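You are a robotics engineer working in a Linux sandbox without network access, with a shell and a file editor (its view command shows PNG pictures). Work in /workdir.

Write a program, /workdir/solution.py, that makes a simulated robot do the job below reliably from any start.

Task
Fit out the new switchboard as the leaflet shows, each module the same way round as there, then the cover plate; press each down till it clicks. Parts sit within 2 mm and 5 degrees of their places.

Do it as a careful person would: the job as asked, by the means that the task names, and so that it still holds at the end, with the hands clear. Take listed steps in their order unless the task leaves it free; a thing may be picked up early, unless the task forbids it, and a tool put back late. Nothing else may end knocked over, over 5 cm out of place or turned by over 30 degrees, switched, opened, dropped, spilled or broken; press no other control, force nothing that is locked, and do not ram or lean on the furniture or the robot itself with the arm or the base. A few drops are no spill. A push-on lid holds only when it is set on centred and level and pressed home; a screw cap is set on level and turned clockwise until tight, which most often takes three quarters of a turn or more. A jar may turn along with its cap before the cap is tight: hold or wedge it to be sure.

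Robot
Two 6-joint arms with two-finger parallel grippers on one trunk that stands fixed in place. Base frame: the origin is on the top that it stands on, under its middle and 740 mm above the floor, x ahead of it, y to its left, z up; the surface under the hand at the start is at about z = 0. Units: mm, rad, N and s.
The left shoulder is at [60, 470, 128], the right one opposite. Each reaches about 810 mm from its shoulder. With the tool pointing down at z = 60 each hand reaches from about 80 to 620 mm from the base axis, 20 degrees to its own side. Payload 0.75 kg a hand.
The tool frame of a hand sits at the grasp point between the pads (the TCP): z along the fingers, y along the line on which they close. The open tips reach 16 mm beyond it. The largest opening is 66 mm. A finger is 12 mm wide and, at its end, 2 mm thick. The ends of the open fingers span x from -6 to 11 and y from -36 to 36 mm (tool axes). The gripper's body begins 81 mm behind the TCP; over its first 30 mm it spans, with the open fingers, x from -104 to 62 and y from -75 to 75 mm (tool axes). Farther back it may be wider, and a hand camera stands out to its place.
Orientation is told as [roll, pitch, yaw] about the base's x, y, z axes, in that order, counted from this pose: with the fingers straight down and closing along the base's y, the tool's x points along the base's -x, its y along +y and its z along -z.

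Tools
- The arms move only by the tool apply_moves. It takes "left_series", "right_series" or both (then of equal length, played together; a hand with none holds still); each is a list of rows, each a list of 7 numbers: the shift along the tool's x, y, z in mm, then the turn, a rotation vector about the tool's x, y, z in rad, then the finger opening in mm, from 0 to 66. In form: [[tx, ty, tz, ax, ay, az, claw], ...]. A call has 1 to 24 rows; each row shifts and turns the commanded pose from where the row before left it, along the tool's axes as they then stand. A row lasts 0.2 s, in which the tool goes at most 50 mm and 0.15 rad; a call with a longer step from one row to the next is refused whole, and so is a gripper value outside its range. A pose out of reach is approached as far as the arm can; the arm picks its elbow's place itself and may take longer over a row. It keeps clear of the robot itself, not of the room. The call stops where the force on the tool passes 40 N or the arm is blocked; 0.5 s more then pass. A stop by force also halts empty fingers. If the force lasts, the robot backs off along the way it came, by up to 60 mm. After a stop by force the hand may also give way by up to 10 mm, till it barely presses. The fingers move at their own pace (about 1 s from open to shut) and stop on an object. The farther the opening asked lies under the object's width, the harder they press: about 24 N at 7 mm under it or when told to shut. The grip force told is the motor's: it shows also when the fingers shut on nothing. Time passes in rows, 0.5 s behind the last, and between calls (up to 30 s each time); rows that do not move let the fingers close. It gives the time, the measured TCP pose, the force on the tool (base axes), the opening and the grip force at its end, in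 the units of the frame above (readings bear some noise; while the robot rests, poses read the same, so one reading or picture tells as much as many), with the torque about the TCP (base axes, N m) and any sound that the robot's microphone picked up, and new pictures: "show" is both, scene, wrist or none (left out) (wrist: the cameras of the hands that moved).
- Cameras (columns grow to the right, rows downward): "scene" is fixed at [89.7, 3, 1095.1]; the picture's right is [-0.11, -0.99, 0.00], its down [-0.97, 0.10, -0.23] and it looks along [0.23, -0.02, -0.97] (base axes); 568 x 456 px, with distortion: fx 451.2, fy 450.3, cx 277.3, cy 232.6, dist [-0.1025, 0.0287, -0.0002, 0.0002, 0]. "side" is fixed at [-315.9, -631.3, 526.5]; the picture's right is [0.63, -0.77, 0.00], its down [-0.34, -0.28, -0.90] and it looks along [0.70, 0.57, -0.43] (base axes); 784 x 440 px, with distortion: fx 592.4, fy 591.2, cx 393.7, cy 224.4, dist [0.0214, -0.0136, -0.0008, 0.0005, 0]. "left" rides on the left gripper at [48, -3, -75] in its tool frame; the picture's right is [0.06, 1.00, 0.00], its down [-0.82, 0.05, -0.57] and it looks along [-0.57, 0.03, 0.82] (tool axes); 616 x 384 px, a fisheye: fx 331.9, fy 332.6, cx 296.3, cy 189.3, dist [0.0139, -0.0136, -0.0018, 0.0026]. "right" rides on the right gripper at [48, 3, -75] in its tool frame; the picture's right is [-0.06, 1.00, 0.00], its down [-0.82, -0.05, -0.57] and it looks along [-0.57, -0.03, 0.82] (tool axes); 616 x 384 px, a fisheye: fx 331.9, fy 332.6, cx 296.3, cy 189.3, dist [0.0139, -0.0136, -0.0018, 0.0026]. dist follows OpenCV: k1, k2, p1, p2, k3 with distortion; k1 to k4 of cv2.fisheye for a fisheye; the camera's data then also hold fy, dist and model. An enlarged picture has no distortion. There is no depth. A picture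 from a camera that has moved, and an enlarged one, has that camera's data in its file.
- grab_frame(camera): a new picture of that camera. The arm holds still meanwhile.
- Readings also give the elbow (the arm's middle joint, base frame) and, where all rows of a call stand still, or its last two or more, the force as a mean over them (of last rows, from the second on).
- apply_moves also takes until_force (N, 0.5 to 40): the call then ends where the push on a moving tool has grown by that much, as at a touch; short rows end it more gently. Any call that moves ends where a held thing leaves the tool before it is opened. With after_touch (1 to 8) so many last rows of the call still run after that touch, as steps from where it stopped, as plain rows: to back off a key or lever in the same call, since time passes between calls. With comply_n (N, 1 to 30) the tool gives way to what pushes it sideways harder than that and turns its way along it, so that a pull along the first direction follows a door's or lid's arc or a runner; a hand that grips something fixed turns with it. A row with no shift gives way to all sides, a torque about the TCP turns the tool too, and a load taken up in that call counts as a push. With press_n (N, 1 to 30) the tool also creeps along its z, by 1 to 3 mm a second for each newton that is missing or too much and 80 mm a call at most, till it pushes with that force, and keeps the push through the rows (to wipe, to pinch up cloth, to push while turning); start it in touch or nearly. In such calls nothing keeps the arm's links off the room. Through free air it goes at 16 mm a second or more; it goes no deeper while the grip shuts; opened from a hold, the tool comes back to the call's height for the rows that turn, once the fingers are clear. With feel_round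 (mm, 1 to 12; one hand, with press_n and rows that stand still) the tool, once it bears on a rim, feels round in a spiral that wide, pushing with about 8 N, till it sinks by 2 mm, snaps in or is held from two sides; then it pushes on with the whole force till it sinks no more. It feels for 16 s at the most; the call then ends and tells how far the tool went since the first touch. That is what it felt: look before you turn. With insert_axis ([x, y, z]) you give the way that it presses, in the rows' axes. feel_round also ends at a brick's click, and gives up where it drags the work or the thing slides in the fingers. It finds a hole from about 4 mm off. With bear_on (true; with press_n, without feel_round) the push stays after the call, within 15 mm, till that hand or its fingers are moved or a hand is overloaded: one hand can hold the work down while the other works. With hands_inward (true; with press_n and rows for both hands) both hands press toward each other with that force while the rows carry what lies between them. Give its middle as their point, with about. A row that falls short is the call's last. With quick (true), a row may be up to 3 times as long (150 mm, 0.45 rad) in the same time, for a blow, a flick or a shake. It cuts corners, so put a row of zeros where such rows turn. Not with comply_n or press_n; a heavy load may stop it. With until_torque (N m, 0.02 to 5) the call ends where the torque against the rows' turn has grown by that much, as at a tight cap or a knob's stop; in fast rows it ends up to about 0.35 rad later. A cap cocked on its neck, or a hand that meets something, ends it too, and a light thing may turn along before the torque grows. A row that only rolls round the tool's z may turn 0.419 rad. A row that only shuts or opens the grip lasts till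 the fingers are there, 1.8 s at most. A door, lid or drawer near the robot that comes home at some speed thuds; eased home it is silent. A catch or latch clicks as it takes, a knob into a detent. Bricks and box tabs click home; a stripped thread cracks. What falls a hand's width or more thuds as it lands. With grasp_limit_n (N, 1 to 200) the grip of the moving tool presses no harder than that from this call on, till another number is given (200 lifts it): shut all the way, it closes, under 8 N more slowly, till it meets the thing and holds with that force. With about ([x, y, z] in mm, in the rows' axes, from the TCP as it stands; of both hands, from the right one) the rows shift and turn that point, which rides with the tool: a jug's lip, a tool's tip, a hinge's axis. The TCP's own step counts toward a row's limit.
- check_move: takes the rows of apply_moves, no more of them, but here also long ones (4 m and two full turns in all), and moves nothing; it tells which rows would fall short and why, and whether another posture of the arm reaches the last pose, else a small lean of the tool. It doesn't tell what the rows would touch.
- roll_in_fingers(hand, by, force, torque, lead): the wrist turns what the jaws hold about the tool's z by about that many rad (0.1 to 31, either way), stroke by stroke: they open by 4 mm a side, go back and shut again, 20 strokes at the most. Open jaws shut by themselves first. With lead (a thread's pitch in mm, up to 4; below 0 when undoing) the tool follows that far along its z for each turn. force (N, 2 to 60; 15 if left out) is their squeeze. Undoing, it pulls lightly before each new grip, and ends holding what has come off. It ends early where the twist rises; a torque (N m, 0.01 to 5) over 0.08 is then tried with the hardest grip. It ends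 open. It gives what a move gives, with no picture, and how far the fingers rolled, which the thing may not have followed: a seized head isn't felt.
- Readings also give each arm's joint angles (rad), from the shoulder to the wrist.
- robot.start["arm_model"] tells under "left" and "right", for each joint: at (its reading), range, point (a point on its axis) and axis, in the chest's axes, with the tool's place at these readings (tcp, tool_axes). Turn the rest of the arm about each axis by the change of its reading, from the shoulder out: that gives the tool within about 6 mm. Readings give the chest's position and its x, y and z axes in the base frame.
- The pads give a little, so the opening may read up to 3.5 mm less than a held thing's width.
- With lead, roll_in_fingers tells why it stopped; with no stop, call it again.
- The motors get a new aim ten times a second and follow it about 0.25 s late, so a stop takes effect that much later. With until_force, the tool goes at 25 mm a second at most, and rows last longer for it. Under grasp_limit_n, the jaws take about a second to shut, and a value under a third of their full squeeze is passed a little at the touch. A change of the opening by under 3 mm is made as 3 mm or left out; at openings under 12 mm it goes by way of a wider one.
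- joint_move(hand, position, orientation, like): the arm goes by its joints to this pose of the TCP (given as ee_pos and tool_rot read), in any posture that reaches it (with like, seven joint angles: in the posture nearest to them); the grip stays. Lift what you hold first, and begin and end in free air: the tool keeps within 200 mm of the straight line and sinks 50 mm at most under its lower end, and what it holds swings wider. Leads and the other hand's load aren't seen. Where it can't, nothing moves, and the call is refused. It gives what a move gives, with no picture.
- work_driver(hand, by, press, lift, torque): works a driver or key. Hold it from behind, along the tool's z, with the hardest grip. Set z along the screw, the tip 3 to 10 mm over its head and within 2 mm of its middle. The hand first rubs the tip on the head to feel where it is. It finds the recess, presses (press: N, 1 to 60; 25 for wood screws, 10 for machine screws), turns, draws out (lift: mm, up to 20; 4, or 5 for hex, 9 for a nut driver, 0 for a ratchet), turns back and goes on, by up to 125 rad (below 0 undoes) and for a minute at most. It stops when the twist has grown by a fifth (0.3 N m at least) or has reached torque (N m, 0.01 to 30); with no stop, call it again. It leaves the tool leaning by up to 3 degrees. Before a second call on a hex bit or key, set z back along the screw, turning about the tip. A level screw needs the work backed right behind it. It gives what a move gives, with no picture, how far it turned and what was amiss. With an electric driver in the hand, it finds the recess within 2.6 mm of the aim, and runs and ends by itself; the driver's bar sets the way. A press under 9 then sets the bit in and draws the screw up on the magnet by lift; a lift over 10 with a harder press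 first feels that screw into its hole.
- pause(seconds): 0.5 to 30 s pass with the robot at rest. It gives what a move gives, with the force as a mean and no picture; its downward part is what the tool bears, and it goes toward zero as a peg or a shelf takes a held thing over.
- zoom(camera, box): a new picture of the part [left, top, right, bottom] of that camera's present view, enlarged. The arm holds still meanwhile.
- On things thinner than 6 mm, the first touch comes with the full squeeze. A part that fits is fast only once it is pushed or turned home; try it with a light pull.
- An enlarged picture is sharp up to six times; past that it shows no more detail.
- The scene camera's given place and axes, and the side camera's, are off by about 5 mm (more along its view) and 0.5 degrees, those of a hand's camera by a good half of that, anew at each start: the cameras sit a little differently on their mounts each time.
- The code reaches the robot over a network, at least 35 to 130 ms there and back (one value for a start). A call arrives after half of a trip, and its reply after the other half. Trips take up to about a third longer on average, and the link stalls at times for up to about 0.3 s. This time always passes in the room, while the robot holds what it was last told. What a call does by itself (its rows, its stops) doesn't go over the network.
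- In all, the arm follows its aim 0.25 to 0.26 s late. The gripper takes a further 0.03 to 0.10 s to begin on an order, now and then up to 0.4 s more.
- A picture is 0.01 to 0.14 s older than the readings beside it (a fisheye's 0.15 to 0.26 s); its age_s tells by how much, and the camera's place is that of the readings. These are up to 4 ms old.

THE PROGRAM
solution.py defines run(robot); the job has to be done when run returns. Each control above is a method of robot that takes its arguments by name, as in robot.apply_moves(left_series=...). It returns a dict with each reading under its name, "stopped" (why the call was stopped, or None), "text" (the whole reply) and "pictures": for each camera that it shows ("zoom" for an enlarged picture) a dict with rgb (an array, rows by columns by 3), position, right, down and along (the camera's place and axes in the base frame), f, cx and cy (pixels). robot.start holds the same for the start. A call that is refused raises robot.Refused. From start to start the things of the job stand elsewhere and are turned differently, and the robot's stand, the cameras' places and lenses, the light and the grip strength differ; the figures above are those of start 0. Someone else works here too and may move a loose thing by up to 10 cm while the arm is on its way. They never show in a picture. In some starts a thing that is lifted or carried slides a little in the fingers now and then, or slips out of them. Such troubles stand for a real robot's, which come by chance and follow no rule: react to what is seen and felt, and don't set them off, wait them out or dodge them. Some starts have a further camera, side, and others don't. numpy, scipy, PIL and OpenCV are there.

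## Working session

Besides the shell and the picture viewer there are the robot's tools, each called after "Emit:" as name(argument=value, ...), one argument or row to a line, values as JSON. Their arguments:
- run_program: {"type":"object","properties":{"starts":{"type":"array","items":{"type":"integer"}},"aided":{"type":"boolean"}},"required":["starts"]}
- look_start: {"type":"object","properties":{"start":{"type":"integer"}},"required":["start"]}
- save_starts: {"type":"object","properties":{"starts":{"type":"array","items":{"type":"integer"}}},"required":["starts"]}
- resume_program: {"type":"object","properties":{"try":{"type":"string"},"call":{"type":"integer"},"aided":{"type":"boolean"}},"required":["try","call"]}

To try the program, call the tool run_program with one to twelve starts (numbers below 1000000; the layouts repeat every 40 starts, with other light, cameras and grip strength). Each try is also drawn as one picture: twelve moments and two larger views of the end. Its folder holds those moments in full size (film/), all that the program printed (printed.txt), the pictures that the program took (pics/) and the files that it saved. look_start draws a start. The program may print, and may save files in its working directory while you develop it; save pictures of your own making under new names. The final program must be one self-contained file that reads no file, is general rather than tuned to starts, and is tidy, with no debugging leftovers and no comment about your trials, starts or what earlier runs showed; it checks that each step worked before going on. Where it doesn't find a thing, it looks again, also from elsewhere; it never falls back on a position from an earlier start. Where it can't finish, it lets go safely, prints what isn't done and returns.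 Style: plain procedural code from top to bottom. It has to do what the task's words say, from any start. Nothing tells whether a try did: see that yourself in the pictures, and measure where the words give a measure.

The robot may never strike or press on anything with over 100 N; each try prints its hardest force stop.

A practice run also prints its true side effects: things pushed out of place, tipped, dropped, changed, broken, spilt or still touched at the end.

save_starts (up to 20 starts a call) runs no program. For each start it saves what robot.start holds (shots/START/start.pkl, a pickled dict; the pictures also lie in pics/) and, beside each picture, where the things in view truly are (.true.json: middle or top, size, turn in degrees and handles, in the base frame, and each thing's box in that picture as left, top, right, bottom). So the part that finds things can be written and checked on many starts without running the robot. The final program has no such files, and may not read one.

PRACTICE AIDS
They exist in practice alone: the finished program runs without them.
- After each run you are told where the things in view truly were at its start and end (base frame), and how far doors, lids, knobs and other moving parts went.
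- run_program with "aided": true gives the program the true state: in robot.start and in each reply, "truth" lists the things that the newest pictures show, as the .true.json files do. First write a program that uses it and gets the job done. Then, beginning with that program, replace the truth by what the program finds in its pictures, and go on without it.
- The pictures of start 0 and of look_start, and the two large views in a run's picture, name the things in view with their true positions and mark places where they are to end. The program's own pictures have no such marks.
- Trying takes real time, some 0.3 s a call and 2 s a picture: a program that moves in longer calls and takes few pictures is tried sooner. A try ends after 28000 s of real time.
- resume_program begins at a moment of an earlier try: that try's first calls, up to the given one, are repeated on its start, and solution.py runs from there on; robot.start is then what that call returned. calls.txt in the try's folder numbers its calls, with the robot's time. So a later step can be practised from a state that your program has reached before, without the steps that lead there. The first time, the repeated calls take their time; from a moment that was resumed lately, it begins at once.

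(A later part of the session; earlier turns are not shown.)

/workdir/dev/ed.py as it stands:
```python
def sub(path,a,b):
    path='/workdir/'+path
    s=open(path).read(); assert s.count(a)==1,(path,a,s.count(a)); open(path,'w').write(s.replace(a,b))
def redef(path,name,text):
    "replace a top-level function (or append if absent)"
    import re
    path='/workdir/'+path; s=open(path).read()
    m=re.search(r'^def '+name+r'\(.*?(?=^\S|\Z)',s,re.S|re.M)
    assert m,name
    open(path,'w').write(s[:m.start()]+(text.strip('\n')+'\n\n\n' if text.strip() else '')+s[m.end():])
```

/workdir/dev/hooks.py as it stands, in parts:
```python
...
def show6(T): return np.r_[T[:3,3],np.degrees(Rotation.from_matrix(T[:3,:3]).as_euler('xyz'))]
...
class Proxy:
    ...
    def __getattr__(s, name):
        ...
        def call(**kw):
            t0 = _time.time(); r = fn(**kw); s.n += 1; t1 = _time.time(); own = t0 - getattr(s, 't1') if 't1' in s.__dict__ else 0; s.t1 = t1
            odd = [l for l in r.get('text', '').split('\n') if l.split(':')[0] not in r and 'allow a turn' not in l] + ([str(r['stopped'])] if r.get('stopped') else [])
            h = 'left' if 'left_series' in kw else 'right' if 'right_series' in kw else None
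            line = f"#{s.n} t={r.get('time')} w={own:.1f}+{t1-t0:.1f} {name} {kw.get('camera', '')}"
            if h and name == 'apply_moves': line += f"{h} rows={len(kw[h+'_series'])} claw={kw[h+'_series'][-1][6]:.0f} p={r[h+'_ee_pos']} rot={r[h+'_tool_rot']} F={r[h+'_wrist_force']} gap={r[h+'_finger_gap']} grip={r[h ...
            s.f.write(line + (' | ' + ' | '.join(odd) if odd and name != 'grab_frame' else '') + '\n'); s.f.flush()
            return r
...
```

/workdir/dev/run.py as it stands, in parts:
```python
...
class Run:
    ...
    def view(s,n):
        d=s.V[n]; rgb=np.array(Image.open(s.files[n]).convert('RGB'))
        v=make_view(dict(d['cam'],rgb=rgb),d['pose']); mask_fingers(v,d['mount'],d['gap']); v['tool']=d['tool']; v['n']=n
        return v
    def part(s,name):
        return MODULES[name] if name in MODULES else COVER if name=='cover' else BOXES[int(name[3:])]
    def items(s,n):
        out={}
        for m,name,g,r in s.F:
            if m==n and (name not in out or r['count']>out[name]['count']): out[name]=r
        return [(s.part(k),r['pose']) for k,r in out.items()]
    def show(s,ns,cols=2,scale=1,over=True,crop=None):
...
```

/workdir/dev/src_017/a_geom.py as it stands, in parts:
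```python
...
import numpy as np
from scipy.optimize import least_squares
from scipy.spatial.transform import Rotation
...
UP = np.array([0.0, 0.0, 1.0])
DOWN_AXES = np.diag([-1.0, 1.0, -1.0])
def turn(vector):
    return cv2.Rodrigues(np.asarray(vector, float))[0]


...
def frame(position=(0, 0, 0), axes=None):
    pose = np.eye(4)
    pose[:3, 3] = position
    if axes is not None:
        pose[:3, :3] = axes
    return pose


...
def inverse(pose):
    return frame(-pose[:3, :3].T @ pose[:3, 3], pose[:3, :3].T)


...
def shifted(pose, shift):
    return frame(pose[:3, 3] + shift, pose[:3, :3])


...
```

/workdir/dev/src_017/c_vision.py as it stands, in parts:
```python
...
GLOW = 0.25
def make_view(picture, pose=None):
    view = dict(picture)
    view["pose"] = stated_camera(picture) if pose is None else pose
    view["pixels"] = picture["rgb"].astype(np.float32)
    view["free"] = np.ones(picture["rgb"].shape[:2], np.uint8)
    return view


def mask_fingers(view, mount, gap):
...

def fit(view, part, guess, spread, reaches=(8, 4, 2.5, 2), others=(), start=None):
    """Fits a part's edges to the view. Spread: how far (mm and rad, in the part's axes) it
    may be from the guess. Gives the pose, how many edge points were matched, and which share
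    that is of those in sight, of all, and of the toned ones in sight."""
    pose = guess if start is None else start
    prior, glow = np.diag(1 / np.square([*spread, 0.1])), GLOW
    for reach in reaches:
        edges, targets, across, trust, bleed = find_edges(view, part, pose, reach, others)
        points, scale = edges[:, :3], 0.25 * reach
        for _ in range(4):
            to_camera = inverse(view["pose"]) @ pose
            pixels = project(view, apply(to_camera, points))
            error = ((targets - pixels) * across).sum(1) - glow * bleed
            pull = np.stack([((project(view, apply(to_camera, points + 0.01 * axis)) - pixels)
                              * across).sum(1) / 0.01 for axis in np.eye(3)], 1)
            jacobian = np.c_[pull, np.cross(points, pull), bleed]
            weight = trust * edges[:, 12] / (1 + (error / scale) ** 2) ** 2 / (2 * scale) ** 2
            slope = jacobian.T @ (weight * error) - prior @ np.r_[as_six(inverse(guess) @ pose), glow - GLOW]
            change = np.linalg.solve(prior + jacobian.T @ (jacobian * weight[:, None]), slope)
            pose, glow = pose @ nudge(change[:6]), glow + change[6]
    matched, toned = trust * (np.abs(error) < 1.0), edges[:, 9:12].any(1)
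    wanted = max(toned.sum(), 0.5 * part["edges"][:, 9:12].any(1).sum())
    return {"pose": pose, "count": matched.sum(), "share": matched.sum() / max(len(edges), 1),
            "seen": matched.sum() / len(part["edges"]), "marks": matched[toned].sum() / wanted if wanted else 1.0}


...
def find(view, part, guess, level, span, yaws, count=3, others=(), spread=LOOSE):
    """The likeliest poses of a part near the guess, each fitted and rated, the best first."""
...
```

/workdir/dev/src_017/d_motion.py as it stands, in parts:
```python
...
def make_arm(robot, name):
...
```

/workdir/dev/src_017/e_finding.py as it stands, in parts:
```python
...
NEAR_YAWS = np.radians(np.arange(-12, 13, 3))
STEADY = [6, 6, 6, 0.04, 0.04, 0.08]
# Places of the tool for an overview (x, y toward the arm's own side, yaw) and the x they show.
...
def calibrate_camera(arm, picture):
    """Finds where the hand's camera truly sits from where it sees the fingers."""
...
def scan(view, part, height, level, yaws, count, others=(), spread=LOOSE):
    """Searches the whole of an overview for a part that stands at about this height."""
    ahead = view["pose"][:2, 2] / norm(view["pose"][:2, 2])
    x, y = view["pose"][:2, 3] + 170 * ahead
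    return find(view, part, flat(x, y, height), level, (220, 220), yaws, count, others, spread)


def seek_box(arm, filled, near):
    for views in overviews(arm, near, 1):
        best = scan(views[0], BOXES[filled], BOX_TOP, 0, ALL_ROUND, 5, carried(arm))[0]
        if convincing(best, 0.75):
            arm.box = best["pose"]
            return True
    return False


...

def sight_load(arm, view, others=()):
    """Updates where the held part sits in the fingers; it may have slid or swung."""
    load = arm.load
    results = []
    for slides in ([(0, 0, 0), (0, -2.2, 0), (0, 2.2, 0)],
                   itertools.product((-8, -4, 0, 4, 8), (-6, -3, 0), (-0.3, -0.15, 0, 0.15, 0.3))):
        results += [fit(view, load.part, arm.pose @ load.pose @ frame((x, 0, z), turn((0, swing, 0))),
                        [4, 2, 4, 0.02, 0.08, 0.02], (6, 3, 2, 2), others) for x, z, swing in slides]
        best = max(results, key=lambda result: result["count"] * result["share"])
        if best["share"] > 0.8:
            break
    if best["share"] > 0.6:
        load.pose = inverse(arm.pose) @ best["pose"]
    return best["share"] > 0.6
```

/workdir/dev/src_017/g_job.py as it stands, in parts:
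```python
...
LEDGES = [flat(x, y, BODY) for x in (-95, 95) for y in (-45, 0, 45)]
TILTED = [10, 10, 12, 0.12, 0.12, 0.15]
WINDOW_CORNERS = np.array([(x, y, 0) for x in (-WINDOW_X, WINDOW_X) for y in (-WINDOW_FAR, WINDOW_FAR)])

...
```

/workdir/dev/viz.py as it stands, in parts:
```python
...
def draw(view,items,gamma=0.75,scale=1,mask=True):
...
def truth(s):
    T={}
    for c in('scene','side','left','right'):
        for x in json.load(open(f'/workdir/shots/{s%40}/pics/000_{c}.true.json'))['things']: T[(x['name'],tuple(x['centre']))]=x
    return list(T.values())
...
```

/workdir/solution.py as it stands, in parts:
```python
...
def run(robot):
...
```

```bash
cd /workdir
python3 -W ignore - <<'E'
exec(open('/workdir/dev/ed.py').read())
sub('src/c_vision.py','''def fit(view, part, guess, spread, reaches=(8, 4, 2.5, 2), others=(), start=None):
    """Fits a part's edges to the view. Spread: how far (mm and rad, in the part's axes) it
    may be from the guess. Gives the pose, how many edge points were matched, and which share
    that is of those in sight, of all, and of the toned ones in sight."""
    pose = guess if start is None else start
    prior, glow = np.diag(1 / np.square([*spread, 0.1])), GLOW
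''','''def fit(view, part, guess, spread, reaches=(8, 4, 2.5, 2), others=(), start=None, axes=None):
    """Fits a part's edges to the view. Spread: how far (mm and rad, along the part's or the
    given axes) it may be from the guess. Gives the pose, how many edge points were matched,
    and which share that is of those in sight, of all, and of the toned ones in sight."""
    pose, glow = guess if start is None else start, GLOW
    basis = np.eye(3) if axes is None else guess[:3, :3].T @ axes
    basis = block_diag(basis, basis, 1)
    prior = basis @ np.diag(1 / np.square([*spread, 0.1])) @ basis.T
''')
sub('src/a_geom.py','from scipy.optimize','from scipy.linalg import block_diag\nfrom scipy.optimize')
redef('src/e_finding.py','sight_load','''
def sight_load(arm, view, others=()):
    """Updates where the held part sits in the fingers; it may have slid down or swung."""
    load, axes = arm.load, arm.pose[:3, :3]
    gripped, last = arm.pose @ load.gripped, arm.pose @ load.pose
    slid = [last] + [shifted(gripped, -drop * UP) for drop in (0, 3, 6)]
    swung = (frame(gripped[:3, 3] + x * axes[:, 0] - drop * UP, turn(swing * axes[:, 1]) @ gripped[:3, :3])
             for x in (-5, 0, 5) for drop in (0, 4, 8, 12) for swing in (-0.25, 0, 0.25))
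    for starts, spread in ((slid, [1.5, 0.7, 5, 0.015, 0.025, 0.015]), (swung, [6, 0.7, 8, 0.015, 0.2, 0.015])):
        best = max((fit(view, load.part, gripped, spread, (6, 3, 2, 2), others, start, axes) for start in starts),
                   key=lambda result: result["share"] + 0.3 * result["marks"])
        if best["share"] > 0.62:
            load.pose = inverse(arm.pose) @ best["pose"]
            return True
    return False
''')
sub('dev/hooks.py',"if l.split(':')[0] not in r and 'allow a turn' not in l]","if (l.split(':')[0] not in r or 'reach' in l or 'heard' in l) and 'allow a turn' not in l]")
E
cat > dev/t_load.py <<'E'
exec(open('/workdir/dev/run.py').read())
import re
np.set_printoptions(precision=1,suppress=True)
for name in sys.argv[1:]:
    R=Run(name); L=open(R.path+'/trace.txt').read().split('\n'); arm=None; rows=[]
    def flush():
        if rows:
            a=np.array([r[1] for r in rows]); a[:,5]=(a[:,5]+90)%180-90
            print(name,tag,'n',len(rows),'min share %.2f'%min(r[2] for r in rows),'g',g0[[0,2,4]],'med',np.median(a,0)[[0,1,2,4]],'range',np.ptp(a,axis=0), 'FAIL' if not all(r[0] for r in rows) else '')
        rows.clear()
    for l in L:
        m=re.match(r'#(\d+) grasp (\w+) (\w+) True.*held \[(.*)\]',l)
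        if m:
            flush(); tag=m[1]+' '+m[3]; g0=h=np.array(m[4].split(),float)
            T=frame(h[:3],Rotation.from_euler('xyz',np.radians(h[3:])).as_matrix()); P=frame(TIP,DOWN_AXES)@inverse(T)
            arm=SimpleNamespace(load=SimpleNamespace(part=R.part(m[3]),pose=P,gripped=P))
        m=re.match(r'#(\d+) observe',l)
        if m and arm and len(rows)<5:
            n=int(m[1]); v=R.view(n); arm.pose=v['tool']
            oth=[(p,q) for p,q in R.items(n) if any(p is b for b in BOXES)]
            ok=sight_load(arm,v,oth)
            sh=fit(v,arm.load.part,arm.pose@arm.load.pose,[.1]*3+[.001]*3,(2,),oth)['share']
            rows.append((ok,show6(inverse(arm.load.pose)@frame(TIP,DOWN_AXES)),sh))
    flush()
E
python3 -W ignore dev/t_load.py 017_start5 017_start20 015_start22 017_start37 017_start17 017_start12 015_start13
```

```text
017_start5 51 white n 4 min share 0.96 g [ 0.4  4.1 -7.4] med [ 0.3 -0.1  3.  -7.5] range [0. 0. 0. 0. 0. 0.] 
017_start5 86 white n 5 min share 0.99 g [ 0.7  4.7 -7.4] med [ 0.7 -0.1  9.1 -7.7] range [0.1 0.  0.1 0.2 0.1 0. ] 
017_start5 145 white n 4 min share 0.99 g [ -0.3   4.9 -14.9] med [ -0.3  -0.1   4.  -15.2] range [0.1 0.  0.  0.1 0.5 0. ] 
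017_start5 193 white n 5 min share 0.68 g [ 0.2  4.8 14.8] med [ 0.5 -0.   9.  15.2] range [0.3 0.2 1.2 0.2 2.  0.2] 
017_start20 43 white n 3 min share 0.96 g [ 0.3  2.5 -0.1] med [-0.5 -0.1  1.4  0.3] range [0.1 0.  0.2 0.2 0.1 0.1] 
017_start20 71 white n 4 min share 0.91 g [0.8 5.4 7.5] med [ 0.9 -0.   5.   7.4] range [0.  0.  0.1 0.1 0.  0. ] 
017_start20 105 white n 5 min share 0.73 g [ 0.7  6.7 21.3] med [ 0.  -0.1  6.4 21.5] range [0.5 0.1 0.6 0.2 0.4 1.3] 
017_start20 177 white n 5 min share 0.92 g [ -0.8   5.4 -21.7] med [ -1.3  -0.1   4.3 -22.3] range [0.  0.  0.  0.1 0.2 0. ] 
017_start20 220 white n 4 min share 0.86 g [ -0.1   6.2 -21.6] med [ -1.1  -0.    5.7 -21.8] range [0.1 0.  0.1 0.1 0.3 0. ] 
017_start20 258 fan n 5 min share 0.99 g [ -0.8   5.2 -15.1] med [ -1.2   0.    4.8 -15.1] range [0.  0.  0.  0.  0.2 0. ] 
017_start20 298 pilot n 5 min share 0.64 g [ -0.2   5.3 -21.6] med [ -0.7   0.1   5.2 -21.6] range [0.1 0.  0.1 0.1 0.6 0.1] 
017_start20 343 red n 5 min share 0.93 g [ -1.   6. -15.] med [ -0.4  -0.1   9.4 -17.8] range [0.  0.  0.  0.1 0.3 0.1] 
017_start20 396 socket n 4 min share 0.99 g [-0.6  2.  -7.1] med [-0.6  0.   1.9 -7.1] range [0.  0.  0.  0.  0.1 0. ] 
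017_start20 436 charger n 4 min share 0.94 g [-0.3  3.1  0.4] med [-0.4 -0.1  3.1  0.3] range [0.1 0.  0.1 0.2 0.2 0.1] 
017_start20 468 blank n 5 min share 0.76 g [1.2 3.2 0. ] med [ 1.  -0.1  3.  -0. ] range [0.1 0.  0.1 0.1 0.5 0.1] 
017_start20 520 cover n 5 min share 0.85 g [ 0.5  4.6 -7.2] med [-0.1 -0.1  4.5 -7.3] range [0.1 0.1 0.  0.  0.  0.1] 
015_start22 43 white n 4 min share 0.89 g [ -0.1   5.3 -21.9] med [  0.3  -0.    5.3 -22.2] range [0.1 0.  0.1 0.2 0.3 0. ] 
015_start22 80 white n 5 min share 0.86 g [  0.3   6.  -21.6] med [  0.2  -0.    5.  -21.9] range [0.  0.  0.1 0.1 0.3 0. ] 
015_start22 122 white n 3 min share 0.95 g [ -0.7   5.6 -14.7] med [ -0.7  -0.    5.2 -15. ] range [0.1 0.  0.  0.1 0.3 0. ] 
015_start22 155 white n 3 min share 0.91 g [-0.7  3.4  7.9] med [-0.9 -0.2  3.6  7.9] range [0.  0.  0.1 0.2 0.2 0. ] 
015_start22 189 fan n 3 min share 0.90 g [0.7 2.2 0.3] med [ 0.4 -0.   1.9  0.2] range [0.1 0.  0.1 0.1 0.2 0. ] 
015_start22 224 pilot n 5 min share 0.83 g [ 0.6  2.4 -7.5] med [ 0.2  0.1  2.4 -7.5] range [0.  0.  0.1 0.1 0.1 0.1] 
015_start22 260 red n 3 min share 0.99 g [-2.9  5.2 -7.7] med [-3.  -0.   5.3 -7.7] range [0.  0.  0.  0.1 0.2 0.1] 
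015_start22 290 socket n 5 min share 0.94 g [-1.6  3.5 -0. ] med [-1.7 -0.1  3.4 -0.1] range [0.  0.  0.1 0.1 0.  0.1] 
015_start22 339 charger n 5 min share 0.96 g [-0.1  2.9 -0.1] med [-0.5  0.1  0.7 -0.3] range [0.  0.  0.1 0.1 0.1 0. ] 
015_start22 379 blank n 5 min share 0.80 g [-0.5  3.8  0.2] med [-0.4 -0.   3.5  0.1] range [0.1 0.1 0.1 0.1 0.4 0.1] 
015_start22 470 blank n 4 min share 0.82 g [-0.1  2.  -0. ] med [ 0.4 -0.1  2.1 -0.3] range [0.1 0.1 0.1 0.1 0.3 0.1] 
015_start22 513 cover n 4 min share 0.88 g [-0.9  3.2  0.1] med [-2.2  0.   3.5 -0.2] range [0.2 0.  0.  0.2 0.4 0.1] 
017_start37 43 white n 4 min share 0.96 g [0.2 2.  0.1] med [-0.1 -0.1  6.4 -0.6] range [0.1 0.  0.2 0.2 0.1 0.1] 
017_start37 78 white n 4 min share 0.94 g [0.7 2.2 0.1] med [ 1.1 -0.   2.2 -0.1] range [0.1 0.  0.3 0.1 0.4 0.1] 
017_start37 114 white n 4 min share 0.91 g [0.2 2.  0.1] med [ 0.2 -0.   5.8 -0.4] range [0.  0.  0.1 0.  0.1 0. ] 
017_start37 153 white n 5 min share 0.90 g [ -0.    4.2 -14.8] med [  0.5  -0.1   7.4 -14.8] range [0.1 0.  0.1 0.3 0.6 0.1] 
017_start37 192 fan n 5 min share 0.70 g [0.3 4.2 7.9] med [0.2 0.  4.5 7.5] range [0.3 0.1 0.4 0.3 0.9 0.3] 
017_start37 231 pilot n 5 min share 0.92 g [-0.1  1.2  0. ] med [-0.2 -0.   3.4 -0.3] range [0.1 0.  0.4 0.1 0.2 0.1] 
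017_start37 269 red n 5 min share 0.97 g [-0.4  1.6  0. ] med [-0.5 -0.1  1.5 -0. ] range [0.1 0.1 0.1 0.4 0.4 0.1] 
017_start37 352 socket n 5 min share 0.98 g [-0.1  2.   0.3] med [-0.6  0.   4.6  0.2] range [0.  0.  0.  0.1 0.1 0. ] 
017_start37 387 charger n 4 min share 0.95 g [-0.5  4.8  4.7] med [-0.6 -0.   4.6  4.4] range [0.  0.  0.1 0.  0.1 0. ] 
017_start37 419 blank n 4 min share 0.78 g [ 0.9  5.6 13.9] med [ 1.5  0.   4.6 12. ] range [0.8 0.5 2.8 0.2 8.1 0.1] 
017_start37 458 cover n 5 min share 0.74 g [0.5 4.1 7.6] med [ 0.7 -0.   3.9  7.6] range [0.4 0.  0.1 0.5 0.8 0.1] 
017_start17 40 white n 4 min share 0.95 g [0.2 2.8 0. ] med [-0.2 -0.1  2.8  0.1] range [0.1 0.  0.2 0.1 0.1 0.1] 
017_start17 74 white n 5 min share 0.97 g [1.3 3.9 0.1] med [ 1.2 -0.   3.   0.1] range [0.1 0.  0.2 0.1 0.3 0.1] 
017_start17 114 white n 3 min share 0.89 g [-0.4  2.5 -7.1] med [-0.1 -0.1  4.7 -7.8] range [0.1 0.  0.1 0.2 0.7 0.1] 
017_start17 148 white n 5 min share 0.90 g [ 0.1  3.5 -7.4] med [-0.  -0.1  3.5 -7.6] range [0.1 0.1 0.  0.4 0.5 0.1] 
017_start17 186 fan n 5 min share 0.96 g [  0.2   4.2 -14.8] med [  0.1  -0.    3.7 -14.7] range [0.1 0.  0.  0.  0.3 0. ] 
017_start17 231 pilot n 5 min share 0.82 g [-1.3  3.4  0.3] med [-1.2 -0.   6.5 -1.1] range [0.1 0.  0.2 0.1 0.1 0. ] 
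017_start17 283 red n 4 min share 0.95 g [0.6 2.3 0.1] med [ 0.4 -0.1  2.2 -0.1] range [0.1 0.  0.  0.  0.4 0. ] 
017_start17 328 socket n 5 min share 0.99 g [1.3 2.4 0.2] med [ 1.3 -0.   2.4  0.4] range [0.  0.  0.1 0.1 0.2 0. ] 
017_start17 372 charger n 5 min share 0.99 g [-0.7  1.9  7. ] med [-0.6  0.1  2.   7. ] range [0.  0.  0.1 0.1 0.  0. ] 
017_start17 410 blank n 5 min share 0.97 g [ 0.1  4.6 21.1] med [-0.3  0.2  6.1 20.1] range [0.  0.1 0.1 0.1 0.4 0. ] 
017_start17 452 cover n 5 min share 0.89 g [-0.6  4.9 -0.1] med [-0.7  0.   4.5 -0. ] range [0.1 0.1 0.  0.1 0.  0. ] 
017_start12 40 white n 5 min share 0.92 g [ -0.    5.7 -22.1] med [  0.1  -0.    7.9 -24.1] range [0.1 0.  0.1 0.2 0.1 0.1] 
017_start12 107 white n 5 min share 0.90 g [  0.    6.1 -21.5] med [  0.   -0.    6.3 -22.3] range [0.1 0.  0.1 0.2 0.2 0.1] 
017_start12 146 white n 5 min share 0.95 g [  0.3   5.7 -21.8] med [ -0.1  -0.    5.2 -22.6] range [0.1 0.  0.1 0.3 0.2 0.1] 
017_start12 228 white n 5 min share 0.92 g [  0.    5.4 -21.8] med [ -0.4  -0.    9.  -24.2] range [0.1 0.  0.1 0.3 0.5 0.1] 
017_start12 291 white n 5 min share 0.87 g [  0.1   6.2 -21.9] med [ -0.2  -0.    7.9 -24. ] range [0.2 0.1 0.2 0.3 0.4 0.1] 
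017_start12 372 white n 5 min share 0.92 g [ 0.6  3.6 -7.8] med [ 0.6 -0.   3.4 -7.8] range [0.1 0.  0.1 0.2 0.1 0.1] 
017_start12 430 fan n 4 min share 0.90 g [-0.7  3.9 -7.4] med [-0.8  0.   3.4 -7.3] range [0.  0.  0.1 0.2 0.1 0. ] 
017_start12 468 pilot n 5 min share 0.88 g [-0.6  2.9 -0. ] med [-0.8  0.   1.7 -0.1] range [0.  0.  0.1 0.1 0.1 0.1] 
017_start12 508 red n 5 min share 0.80 g [-1.5  3.9 -0.2] med [-1.4  0.   3.1 -0.4] range [0.1 0.  0.2 0.1 0.2 0.1] 
017_start12 552 socket n 3 min share 0.90 g [-0.8  2.3 -0.3] med [-0.3  0.   1.9  0. ] range [0. 0. 0. 0. 0. 0.] 
017_start12 582 charger n 4 min share 0.93 g [1.2 3.8 0.1] med [ 1.5  0.1  4.  -0.1] range [0.  0.  0.1 0.1 0.  0. ] 
017_start12 621 blank n 4 min share 0.80 g [-0.2  3.5  0. ] med [-0.3  0.1  3.5 -0.1] range [0.4 0.2 1.  0.1 0.3 0.2] 
017_start12 657 cover n 4 min share 0.91 g [  0.5   7.  -15. ] med [  0.3   0.    6.9 -15.1] range [0.  0.  0.  0.1 0.  0. ] 
015_start13 43 white n 3 min share 0.83 g [-0.   3.1  0. ] med [-0.3 -0.1  2.9 -0.1] range [0.  0.  0.1 0.1 0.1 0.1] 
015_start13 78 white n 5 min share 0.88 g [0.1 1.  0.1] med [ 0.8 -0.1  1.3 -0.2] range [0.  0.  0.1 0.1 0.3 0. ] 
015_start13 114 white n 5 min share 0.85 g [-0.3  4.   0.2] med [-0.1 -0.1  3.9 -0.1] range [0.1 0.  0.2 0.2 0.4 0.1] 
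015_start13 151 white n 4 min share 0.84 g [-0.   5.  -7.5] med [-0.1 -0.1  9.  -8.5] range [0.1 0.  0.1 0.1 0.3 0.1] 
015_start13 215 fan n 3 min share 0.84 g [ -0.5   5.2 -14.4] med [ -0.2  -0.    4.6 -15. ] range [0.  0.  0.1 0.1 0.2 0.1] 
015_start13 247 pilot n 4 min share 0.86 g [-0.3  5.1  7.5] med [-0.3 -0.   4.7  7.6] range [0.  0.1 0.1 0.1 0.1 0. ] 
015_start13 288 red n 5 min share 0.91 g [0.1 4.5 7.5] med [-0.3 -0.1  3.6  7.5] range [0.1 0.1 0.2 0.3 0.3 0.1] 
015_start13 326 socket n 5 min share 0.91 g [-0.5  2.1 -0. ] med [-0.6 -0.   2.2 -0.1] range [0.  0.  0.  0.1 0.1 0. ] 
015_start13 362 charger n 5 min share 0.86 g [ 0.4  4.7 -7.5] med [ 0.5  0.   4.4 -7.5] range [0.1 0.  0.  0.3 0.7 0. ] 
015_start13 400 blank n 5 min share 0.46 g [  0.5   3.3 -14.8] med [  0.3  -0.    7.5 -13. ] range [0.3 0.1 4.3 0.1 2.3 0.1] FAIL
015_start13 455 cover n 5 min share 0.80 g [-0.6  4.9 -7.6] med [ 1.3 -0.   5.5 -8.2] range [0.1 0.1 0.  0.  0.1 0. ] 
015_start13 559 cover n 5 min share 0.81 g [-0.4  4.9 -7.3] med [ 1.3 -0.   6.8 -8. ] range [0.2 0.  0.  0.  0.1 0. ] 
015_start13 689 cover n 5 min share 0.79 g [ 0.4  3.9 -7.6] med [ 2.9 -0.   5.2 -7.8] range [0.2 0.1 0.  0.1 0.  0. ] 
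015_start13 797 cover n 5 min share 0.79 g [-0.3  2.6 -7.4] med [ 1.4 -0.   3.2 -7.8] range [0.2 0.  0.  0.3 1.8 0. ] 
```

```bash
cd /workdir && python3 -W ignore - <<'E'
exec(open('/workdir/dev/run.py').read())
ims=[]
for name,ns in(('015_start13',(403,406,409,412,416)),('017_start37',(422,425,428,431)),('015_start22',(382,394)),('017_start20',(483,))):
    R=Run(name)
    for n in ns:
        n=min(R.V,key=lambda k:abs(k-n))
        ims.append(draw(R.view(n),[],scale=2,mask=False)[2*60:2*220,2*200:2*400])
cv2.imwrite('v/a.png',np.vstack([np.hstack(ims[i:i+4]) for i in (0,4,8)]))
E
```

```text
(no output)
```

View /workdir/v/a.png

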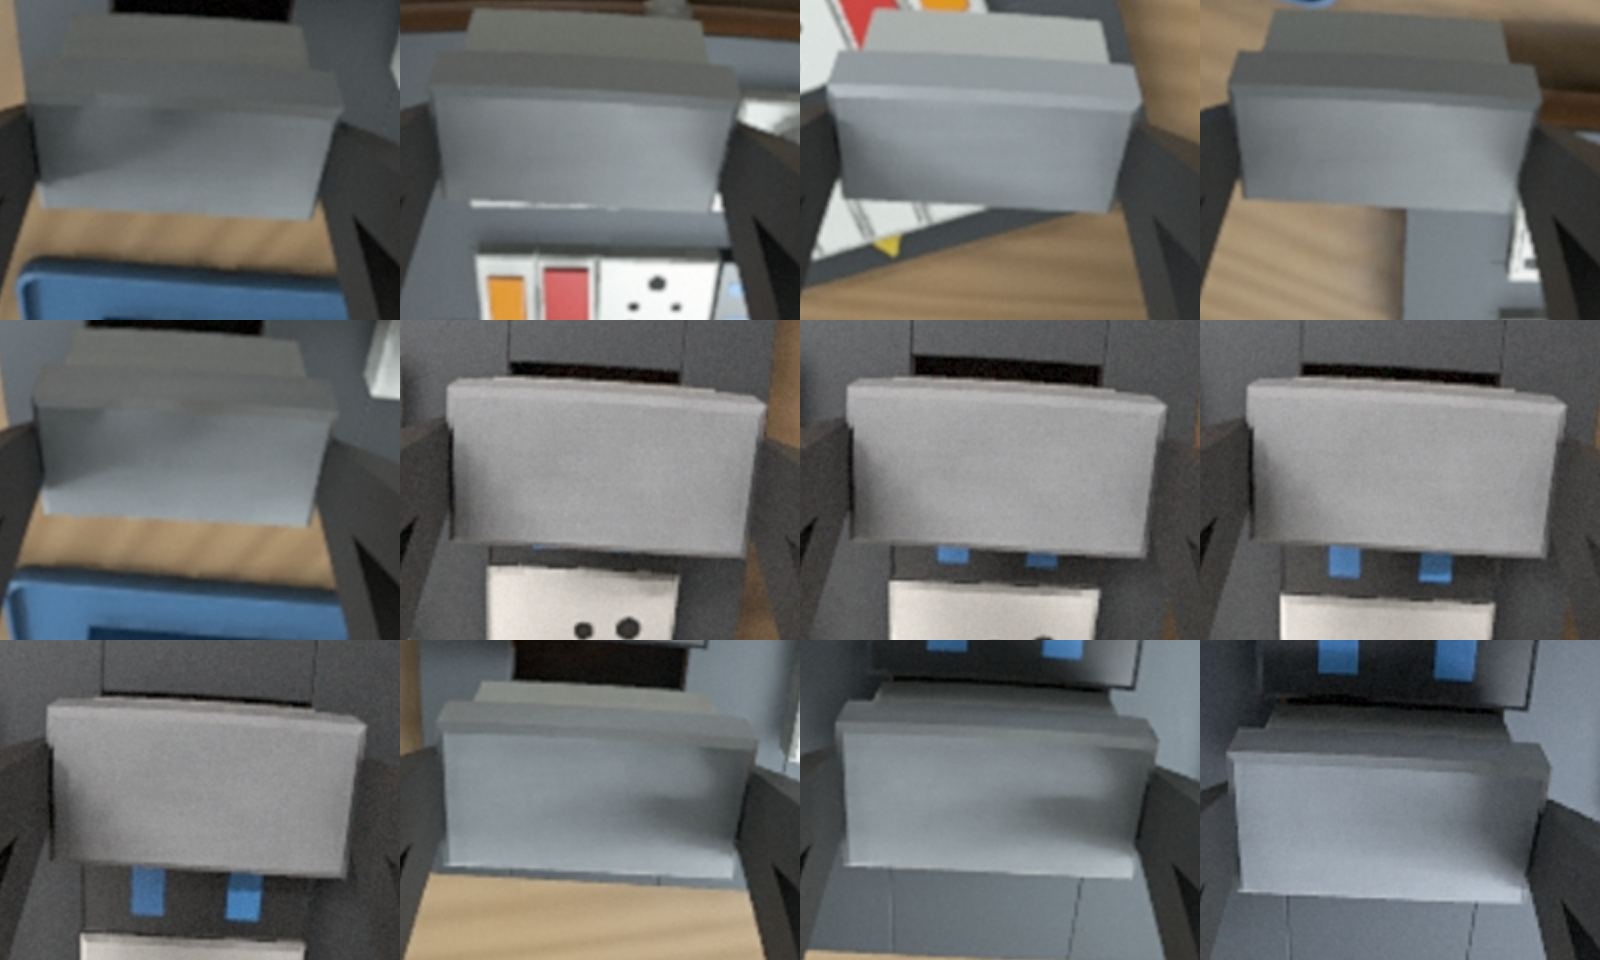

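```bash
cd /workdir && awk '/STEP 9 /{f=1} f' runs/017_start13/trace.txt | cut -c1-200; python3 -W ignore - <<'E'
exec(open('/workdir/dev/run.py').read()); R=Run('017_start13')
ns=[f[0] for f in R.F if f[1]=='cover']; print(ns); R.show(ns[:6],2)
E
```

```text
#436 fit_module STEP 9 left True
#441    find in 441 cover 0.45/m0.45/c0.61/229 [ 432.3 -393.1   20.1    5.5    0.1  105.5] | 0.33/m0.33/c0.55/172 [ 437.5 -390.6   19.6    3.3   -3.7  104.9]
#444    find in 444 cover 0.50/m0.50/c0.89/166 [ 437.5 -391.7   15.8    5.     0.3  105.4] | 0.68/m0.68/c0.64/221 [ 432.1 -391.2   21.1    6.1   -1.2  107.3]
#447    find in 447 cover 0.42/m0.38/c0.00/99 [ 355.9 -377.4    6.5   -1.3   -2.2  108.3] | 0.42/m0.37/c0.00/96 [ 358.4 -376.9   11.7    1.1    0.7  109.2]
#450    find in 450 cover 0.43/m0.43/c0.45/201 [ 434.2 -393.9   18.9    4.9   -0.9  106.9] | 0.36/m0.36/c0.47/172 [ 436.8 -396.4   17.3    4.6   -2.   108.4]
#453    find in 453 cover 0.40/m0.36/c0.00/94 [ 326.1 -345.1   17.3   -0.3    0.5  109.1] | 0.34/m0.29/c0.00/76 [ 333.5 -336.7   -0.4   -2.8    8.1  108.2]
#456    find in 456 cover 0.37/m0.37/c0.00/115 [ 372.4 -358.4   13.2   -4.5    0.5  104.9] | 0.34/m0.34/c0.00/114 [ 366.8 -337.5   13.1   -4.2    0.4  104.9]
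#459    find in 459 cover 0.22/m0.22/c0.07/116 [ 542.5 -113.6   14.8   -0.3    1.2   72.6] | 0.27/m0.27/c0.00/123 [499.5 -34.6  21.1   0.4   4.2  82.5]
#462    find in 462 cover 0.29/m0.29/c0.21/84 [ 296.  -217.9    5.8   -7.7    1.1   22.2] | 0.43/m0.43/c0.00/176 [249.2 -33.   21.1  -2.1  -0.7 111.5]
#465    find in 465 cover 0.18/m0.18/c0.14/95 [542.    0.9  14.9  -1.9  -0.3  60.8] | 0.20/m0.20/c0.10/107 [542.1  11.7  14.6   1.8   1.6  66.3]
#468    find in 468 cover 0.36/m0.36/c0.00/161 [245.9 -26.   29.3  -4.5   1.  112.2] | 0.27/m0.27/c0.00/122 [243.4 -40.4  13.2   0.2   7.3 117.5]
#468 fit_cover right False F=-5.9
[441, 444, 447, 450, 453, 456, 459, 462, 465, 468]
```

View /workdir/v/a.png

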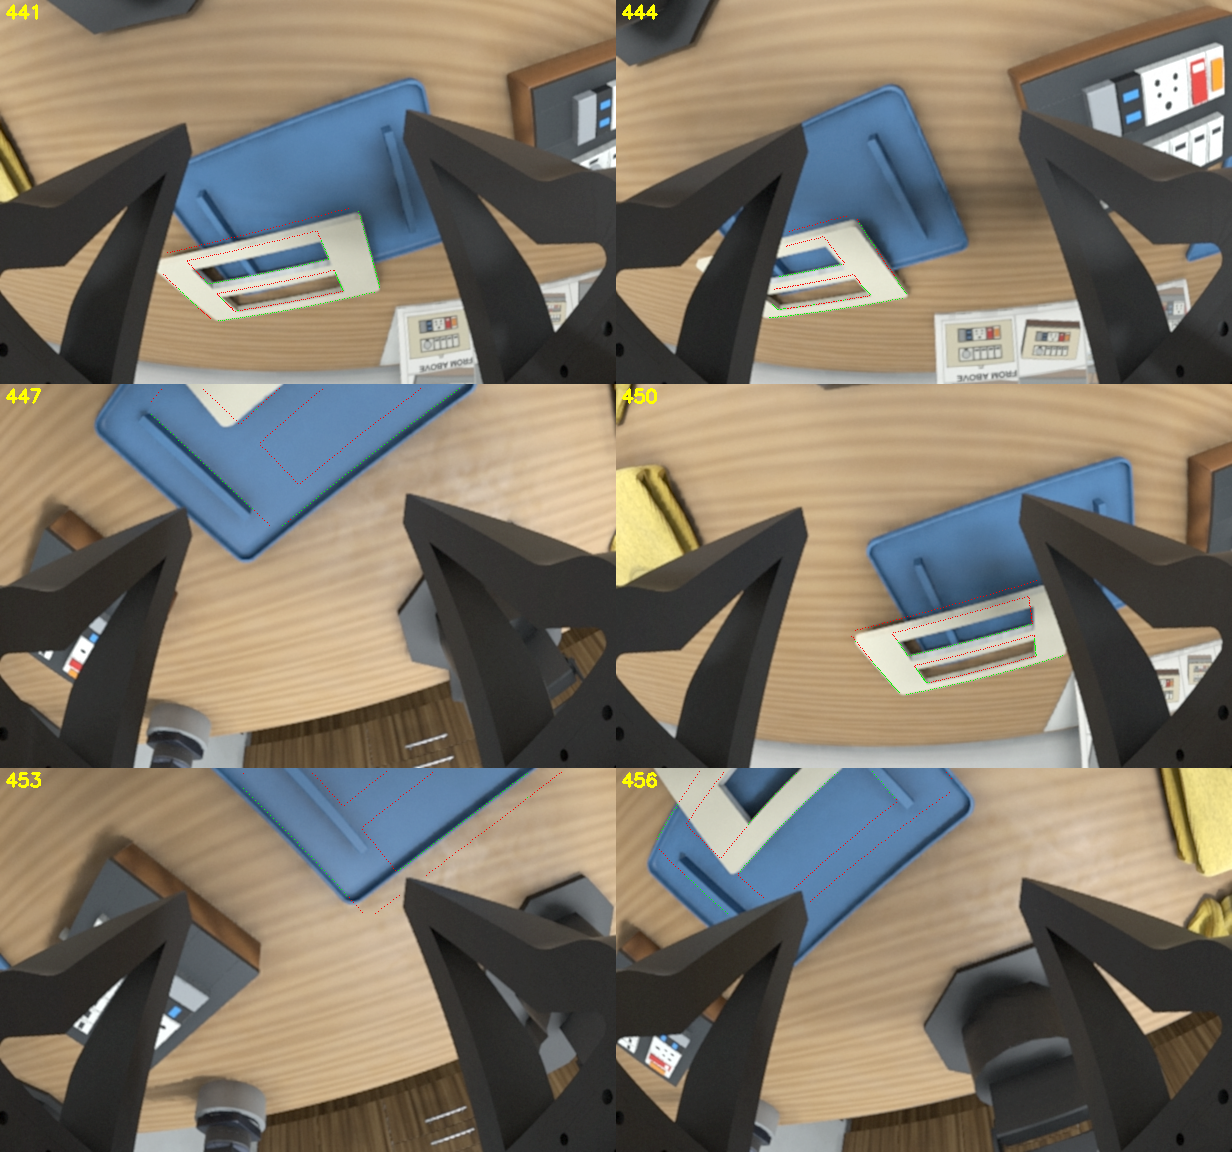

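```bash
cd /workdir && python3 -W ignore - <<'E'
exec(open('/workdir/dev/ed.py').read())
sub('src/e_finding.py','''def seek_box(''','''def refine_tilt(view, part, level, best):
    """Improves a find of a flat part that may lie aslant, by trying other tilts."""
    for _ in range(3):
        if not 0.25 < best["share"] < 0.9:
            break
        tries = [find(view, part, best["pose"] @ frame(axes=turn(tilt)), level, (25, 25), NEAR_YAWS, 1, (), TILTED)[0]
                 for tilt in ((0, 0, 0), (0.12, 0, 0), (-0.12, 0, 0), (0, 0.1, 0), (0, -0.1, 0))]
        best = max([best] + tries, key=lambda result: result["share"] + 0.3 * result["colour"])
    return best


def seek_box(''')
sub('src/e_finding.py','STEADY = [','TILTED = [10, 10, 12, 0.12, 0.12, 0.15]\nSTEADY = [')
sub('src/g_job.py','TILTED = [10, 10, 12, 0.12, 0.12, 0.15]\n','')
E
python3 -W ignore - <<'E'
exec(open('/workdir/dev/run.py').read()); R=Run('017_start13')
def sc(r): return '%.2f c%.2f seen%.2f %s'%(r['share'],r['colour'],r['seen'],show6(r['pose']).round(1))
for n in [441, 444, 447, 450, 453, 456, 459, 462, 465, 468]:
    v=R.view(n); t=time.time(); b=scan(v, COVER, 15, COVER_THICK, ALL_ROUND[:30], 5, (), TILTED)[0]; t1=time.time(); r=refine_tilt(v,COVER,COVER_THICK,b)
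    print(n,sc(b),'->',sc(r),'%.1f %.1f'%(t1-t,time.time()-t1))
for s in range(40):
    st=pickle.load(open(f'shots/{s}/start.pkl','rb')); rob=SimpleNamespace(start=st); arm=make_arm(rob,'right')
    calibrate_camera(arm,st['pictures']['right']); v=make_view(st['pictures']['right'],arm.pose@arm.mount); mask_fingers(v,arm.mount,66)
    b=scan(v, COVER, 15, COVER_THICK, ALL_ROUND[:30], 5, (), TILTED)[0]; r=refine_tilt(v,COVER,COVER_THICK,b)
    t=[t for t in truth(s) if t['name']=='cover plate'][0]
    print(s,'%.2f'%b['share'],sc(r),t['centre'],t['yaw'],t['tilt'])
E
```

```text
441 0.45 c0.61 seen0.44 [ 432.3 -393.1   20.1    5.5    0.1  105.5] -> 0.95 c1.00 seen0.94 [ 442.7 -390.5   18.1    9.9    0.4  105. ] 0.2 0.1
444 0.50 c0.89 seen0.32 [ 437.5 -391.7   15.8    5.     0.3  105.4] -> 0.99 c1.00 seen0.65 [ 443.5 -391.3   17.6   10.1    0.6  105. ] 0.1 0.1
447 0.42 c0.00 seen0.19 [ 355.9 -377.4    6.5   -1.3   -2.2  108.3] -> 0.43 c0.00 seen0.19 [ 355.5 -380.1    7.8   -5.9   -6.1  107. ] 0.1 0.3
450 0.43 c0.45 seen0.38 [ 434.2 -393.9   18.9    4.9   -0.9  106.9] -> 0.95 c1.00 seen0.86 [ 443.2 -390.3   18.4    9.7    0.4  105.1] 0.1 0.2
453 0.40 c0.00 seen0.18 [ 326.1 -345.1   17.3   -0.3    0.5  109.1] -> 0.44 c0.00 seen0.22 [ 317.8 -343.1   -2.     9.4    5.1  111.4] 0.2 0.4
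456 0.37 c0.00 seen0.22 [ 372.4 -358.4   13.2   -4.5    0.5  104.9] -> 0.37 c0.00 seen0.22 [ 372.4 -358.4   13.2   -4.5    0.5  104.9] 0.1 0.4
459 0.22 c0.07 seen0.22 [ 542.5 -113.6   14.8   -0.3    1.2   72.6] -> 0.22 c0.07 seen0.22 [ 542.5 -113.6   14.8   -0.3    1.2   72.6] 0.1 0.0
462 0.29 c0.21 seen0.16 [ 296.  -217.9    5.8   -7.7    1.1   22.2] -> 0.31 c0.35 seen0.18 [ 296.2 -216.7    9.7  -13.6   -9.2   20.8] 0.1 0.6
465 0.18 c0.14 seen0.18 [542.    0.9  14.9  -1.9  -0.3  60.8] -> 0.18 c0.14 seen0.18 [542.    0.9  14.9  -1.9  -0.3  60.8] 0.1 0.0
468 0.36 c0.00 seen0.31 [245.9 -26.   29.3  -4.5   1.  112.2] -> 0.37 c0.00 seen0.31 [247.5 -27.7  31.1  -5.6  -0.1 111.8] 0.2 0.4
0 0.21 0.21 c0.19 seen0.17 [ 715.6 -596.5   17.8   -4.4   -0.9   92.9] [293.0, -314.0, 17.0] -12.0 6
1 0.99 0.99 c0.99 seen0.75 [ 421.9 -420.2   15.9    5.7   -1.7  161.9] [427.0, -418.0, 21.0] 160.0 5
2 1.00 1.00 c0.98 seen0.34 [ 325.5 -386.    22.4    1.7    0.5   26.8] [329.0, -404.0, 19.0] 30.0 3
3 1.00 1.00 c1.00 seen0.44 [ 209.8 -198.2    5.     1.    -6.5    4.8] [205.0, -211.0, 16.0] -175.0 4
4 0.28 0.33 c0.72 seen0.33 [599.4 -53.5  21.7   4.3 -10.9  91.5] [316.0, -434.0, 22.0] -82.0 0
5 0.31 0.25 c0.36 seen0.22 [ 587.  -121.9   16.     3.    -7.1  102.9] [291.0, -362.0, 19.0] 35.0 7
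6 0.42 0.43 c0.00 seen0.25 [ 388.8 -299.1   20.6    4.7    0.9  159.8] [253.0, -337.0, 17.0] -49.0 6
7 0.23 0.23 c0.04 seen0.21 [ 737.1 -572.7   10.3    4.6    1.9   83. ] [259.0, -376.0, 18.0] -65.0 8
8 0.44 0.44 c0.34 seen0.39 [ 587.6 -128.9   13.5    1.9    4.2   83.8] [331.0, -430.0, 21.0] 179.0 4
9 1.00 1.00 c1.00 seen0.29 [ 306.6 -383.3   13.6   -4.7    3.1   97.4] [299.0, -396.0, 19.0] -80.0 5
10 0.28 0.39 c0.23 seen0.38 [612.8 -96.2   6.4  10.    1.6  84. ] [294.0, -336.0, 20.0] -96.0 2
11 0.58 0.59 c0.00 seen0.21 [ 326.1 -336.1    9.8   -0.4   -4.8   79.4] [268.0, -303.0, 22.0] -74.0 0
12 0.99 0.99 c1.00 seen0.44 [ 256.4 -361.3   12.8    4.7    3.1  154.5] [260.0, -344.0, 21.0] -28.0 3
13 0.90 0.90 c1.00 seen0.73 [ 435.8 -385.8   17.8   10.7   -0.9  105.5] [441.0, -391.0, 21.0] 105.0 10
14 1.00 1.00 c0.89 seen0.22 [ 221.  -380.1   25.4   -5.4   -3.8  114.4] [240.0, -385.0, 22.0] 115.0 0
15 1.00 1.00 c1.00 seen0.20 [ 301.4 -344.7   14.2   -4.8    2.8   65.6] [299.0, -343.0, 20.0] 65.0 5
16 1.00 1.00 c1.00 seen0.59 [ 388.8 -417.1   11.3   -1.4    2.8    9.3] [386.0, -410.0, 18.0] 9.0 3
17 0.35 0.35 c0.33 seen0.34 [570.6 -97.6  14.5   2.2  -1.2  79. ] [232.0, -294.0, 18.0] -40.0 6
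18 0.96 0.96 c1.00 seen0.33 [ 235.  -319.8    7.5   -7.6   -0.6   24.8] [223.0, -304.0, 19.0] -155.0 4
19 1.00 1.00 c1.00 seen0.55 [ 395.1 -317.9   19.7    3.     3.2   15.4] [396.0, -326.0, 18.0] -166.0 5
20 0.48 0.76 c0.43 seen0.47 [ 245.9 -256.8   14.     0.8   -2.1   52.6] [310.0, -312.0, 22.0] -128.0 0
21 0.31 0.39 c0.55 seen0.39 [591.2 -71.3  19.6   1.8  -2.   93.2] [285.0, -330.0, 21.0] 3.0 5
22 0.90 0.90 c1.00 seen0.29 [ 312.7 -382.9   17.8    3.    -5.4   12.8] [309.0, -404.0, 22.0] -162.0 0
23 0.57 0.57 c0.00 seen0.19 [ 314.1 -316.6   19.1   -3.7    2.6   96.7] [252.0, -277.0, 19.0] 6.0 3
24 0.19 0.19 c1.00 seen0.05 [ 293.8 -331.8   18.3   -0.2    1.8   23.4] [268.0, -351.0, 21.0] -159.0 5
25 0.49 0.53 c0.00 seen0.18 [ 231.2 -278.4   19.7  -12.5    9.5   93.9] [175.0, -248.0, 22.0] 133.0 0
26 0.46 0.47 c0.00 seen0.22 [ 349.1 -324.7   -6.    -2.3    2.7   86.3] [261.0, -294.0, 20.0] 103.0 4
27 0.38 0.38 c0.51 seen0.36 [574.1 -13.7  13.4   2.8  -1.4  90.6] [242.0, -243.0, 15.0] 2.0 6
28 0.04 0.04 c0.73 seen0.04 [ 740.4 -608.6   16.4   -0.5   -1.3   78.4] [182.0, -269.0, 18.0] -57.0 7
29 0.39 0.40 c0.69 seen0.40 [572.3 -17.4  15.7  -5.   -0.4  91.9] [336.0, -323.0, 19.0] 17.0 3
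30 0.41 0.46 c0.00 seen0.25 [ 357.7 -311.4   14.5    2.1   -6.6   66.7] [242.0, -239.0, 16.0] -17.0 6
31 0.34 0.37 c0.76 seen0.37 [601.7 -51.4  19.2  -1.1   3.3  72.6] [359.0, -417.0, 22.0] 94.0 8
32 1.00 1.00 c1.00 seen0.17 [ 296.1 -409.3   18.3   -1.7    1.5   98.9] [300.0, -400.0, 21.0] 97.0 3
33 0.35 0.45 c0.49 seen0.43 [ 587.6 -106.5    5.9    3.     3.6   86.3] [360.0, -394.0, 21.0] 48.0 6
34 0.36 0.36 c0.28 seen0.36 [620.3 -90.1  16.8   1.3   1.9  70. ] [363.0, -386.0, 22.0] -69.0 0
35 0.37 0.63 c0.00 seen0.41 [ 297.  -316.9   15.    -4.1    4.3   69.1] [335.0, -335.0, 21.0] 66.0 3
36 0.38 0.41 c0.70 seen0.37 [ 602.7 -148.9   14.     1.8   -2.5   98.2] [383.0, -394.0, 18.0] -153.0 4
37 1.00 1.00 c1.00 seen0.56 [ 277.1 -293.5   16.4   -1.3   -1.1   54.2] [262.0, -295.0, 22.0] 56.0 0
38 0.41 1.00 c0.84 seen0.71 [ 281.8 -236.2   18.1  -10.8    0.6    3.6] [283.0, -226.0, 18.0] -176.0 9
39 0.13 0.13 c0.81 seen0.13 [ 625.6 -479.5   14.     2.6    3.5   89.4] [77.0, -224.0, 17.0] -54.0 6
```

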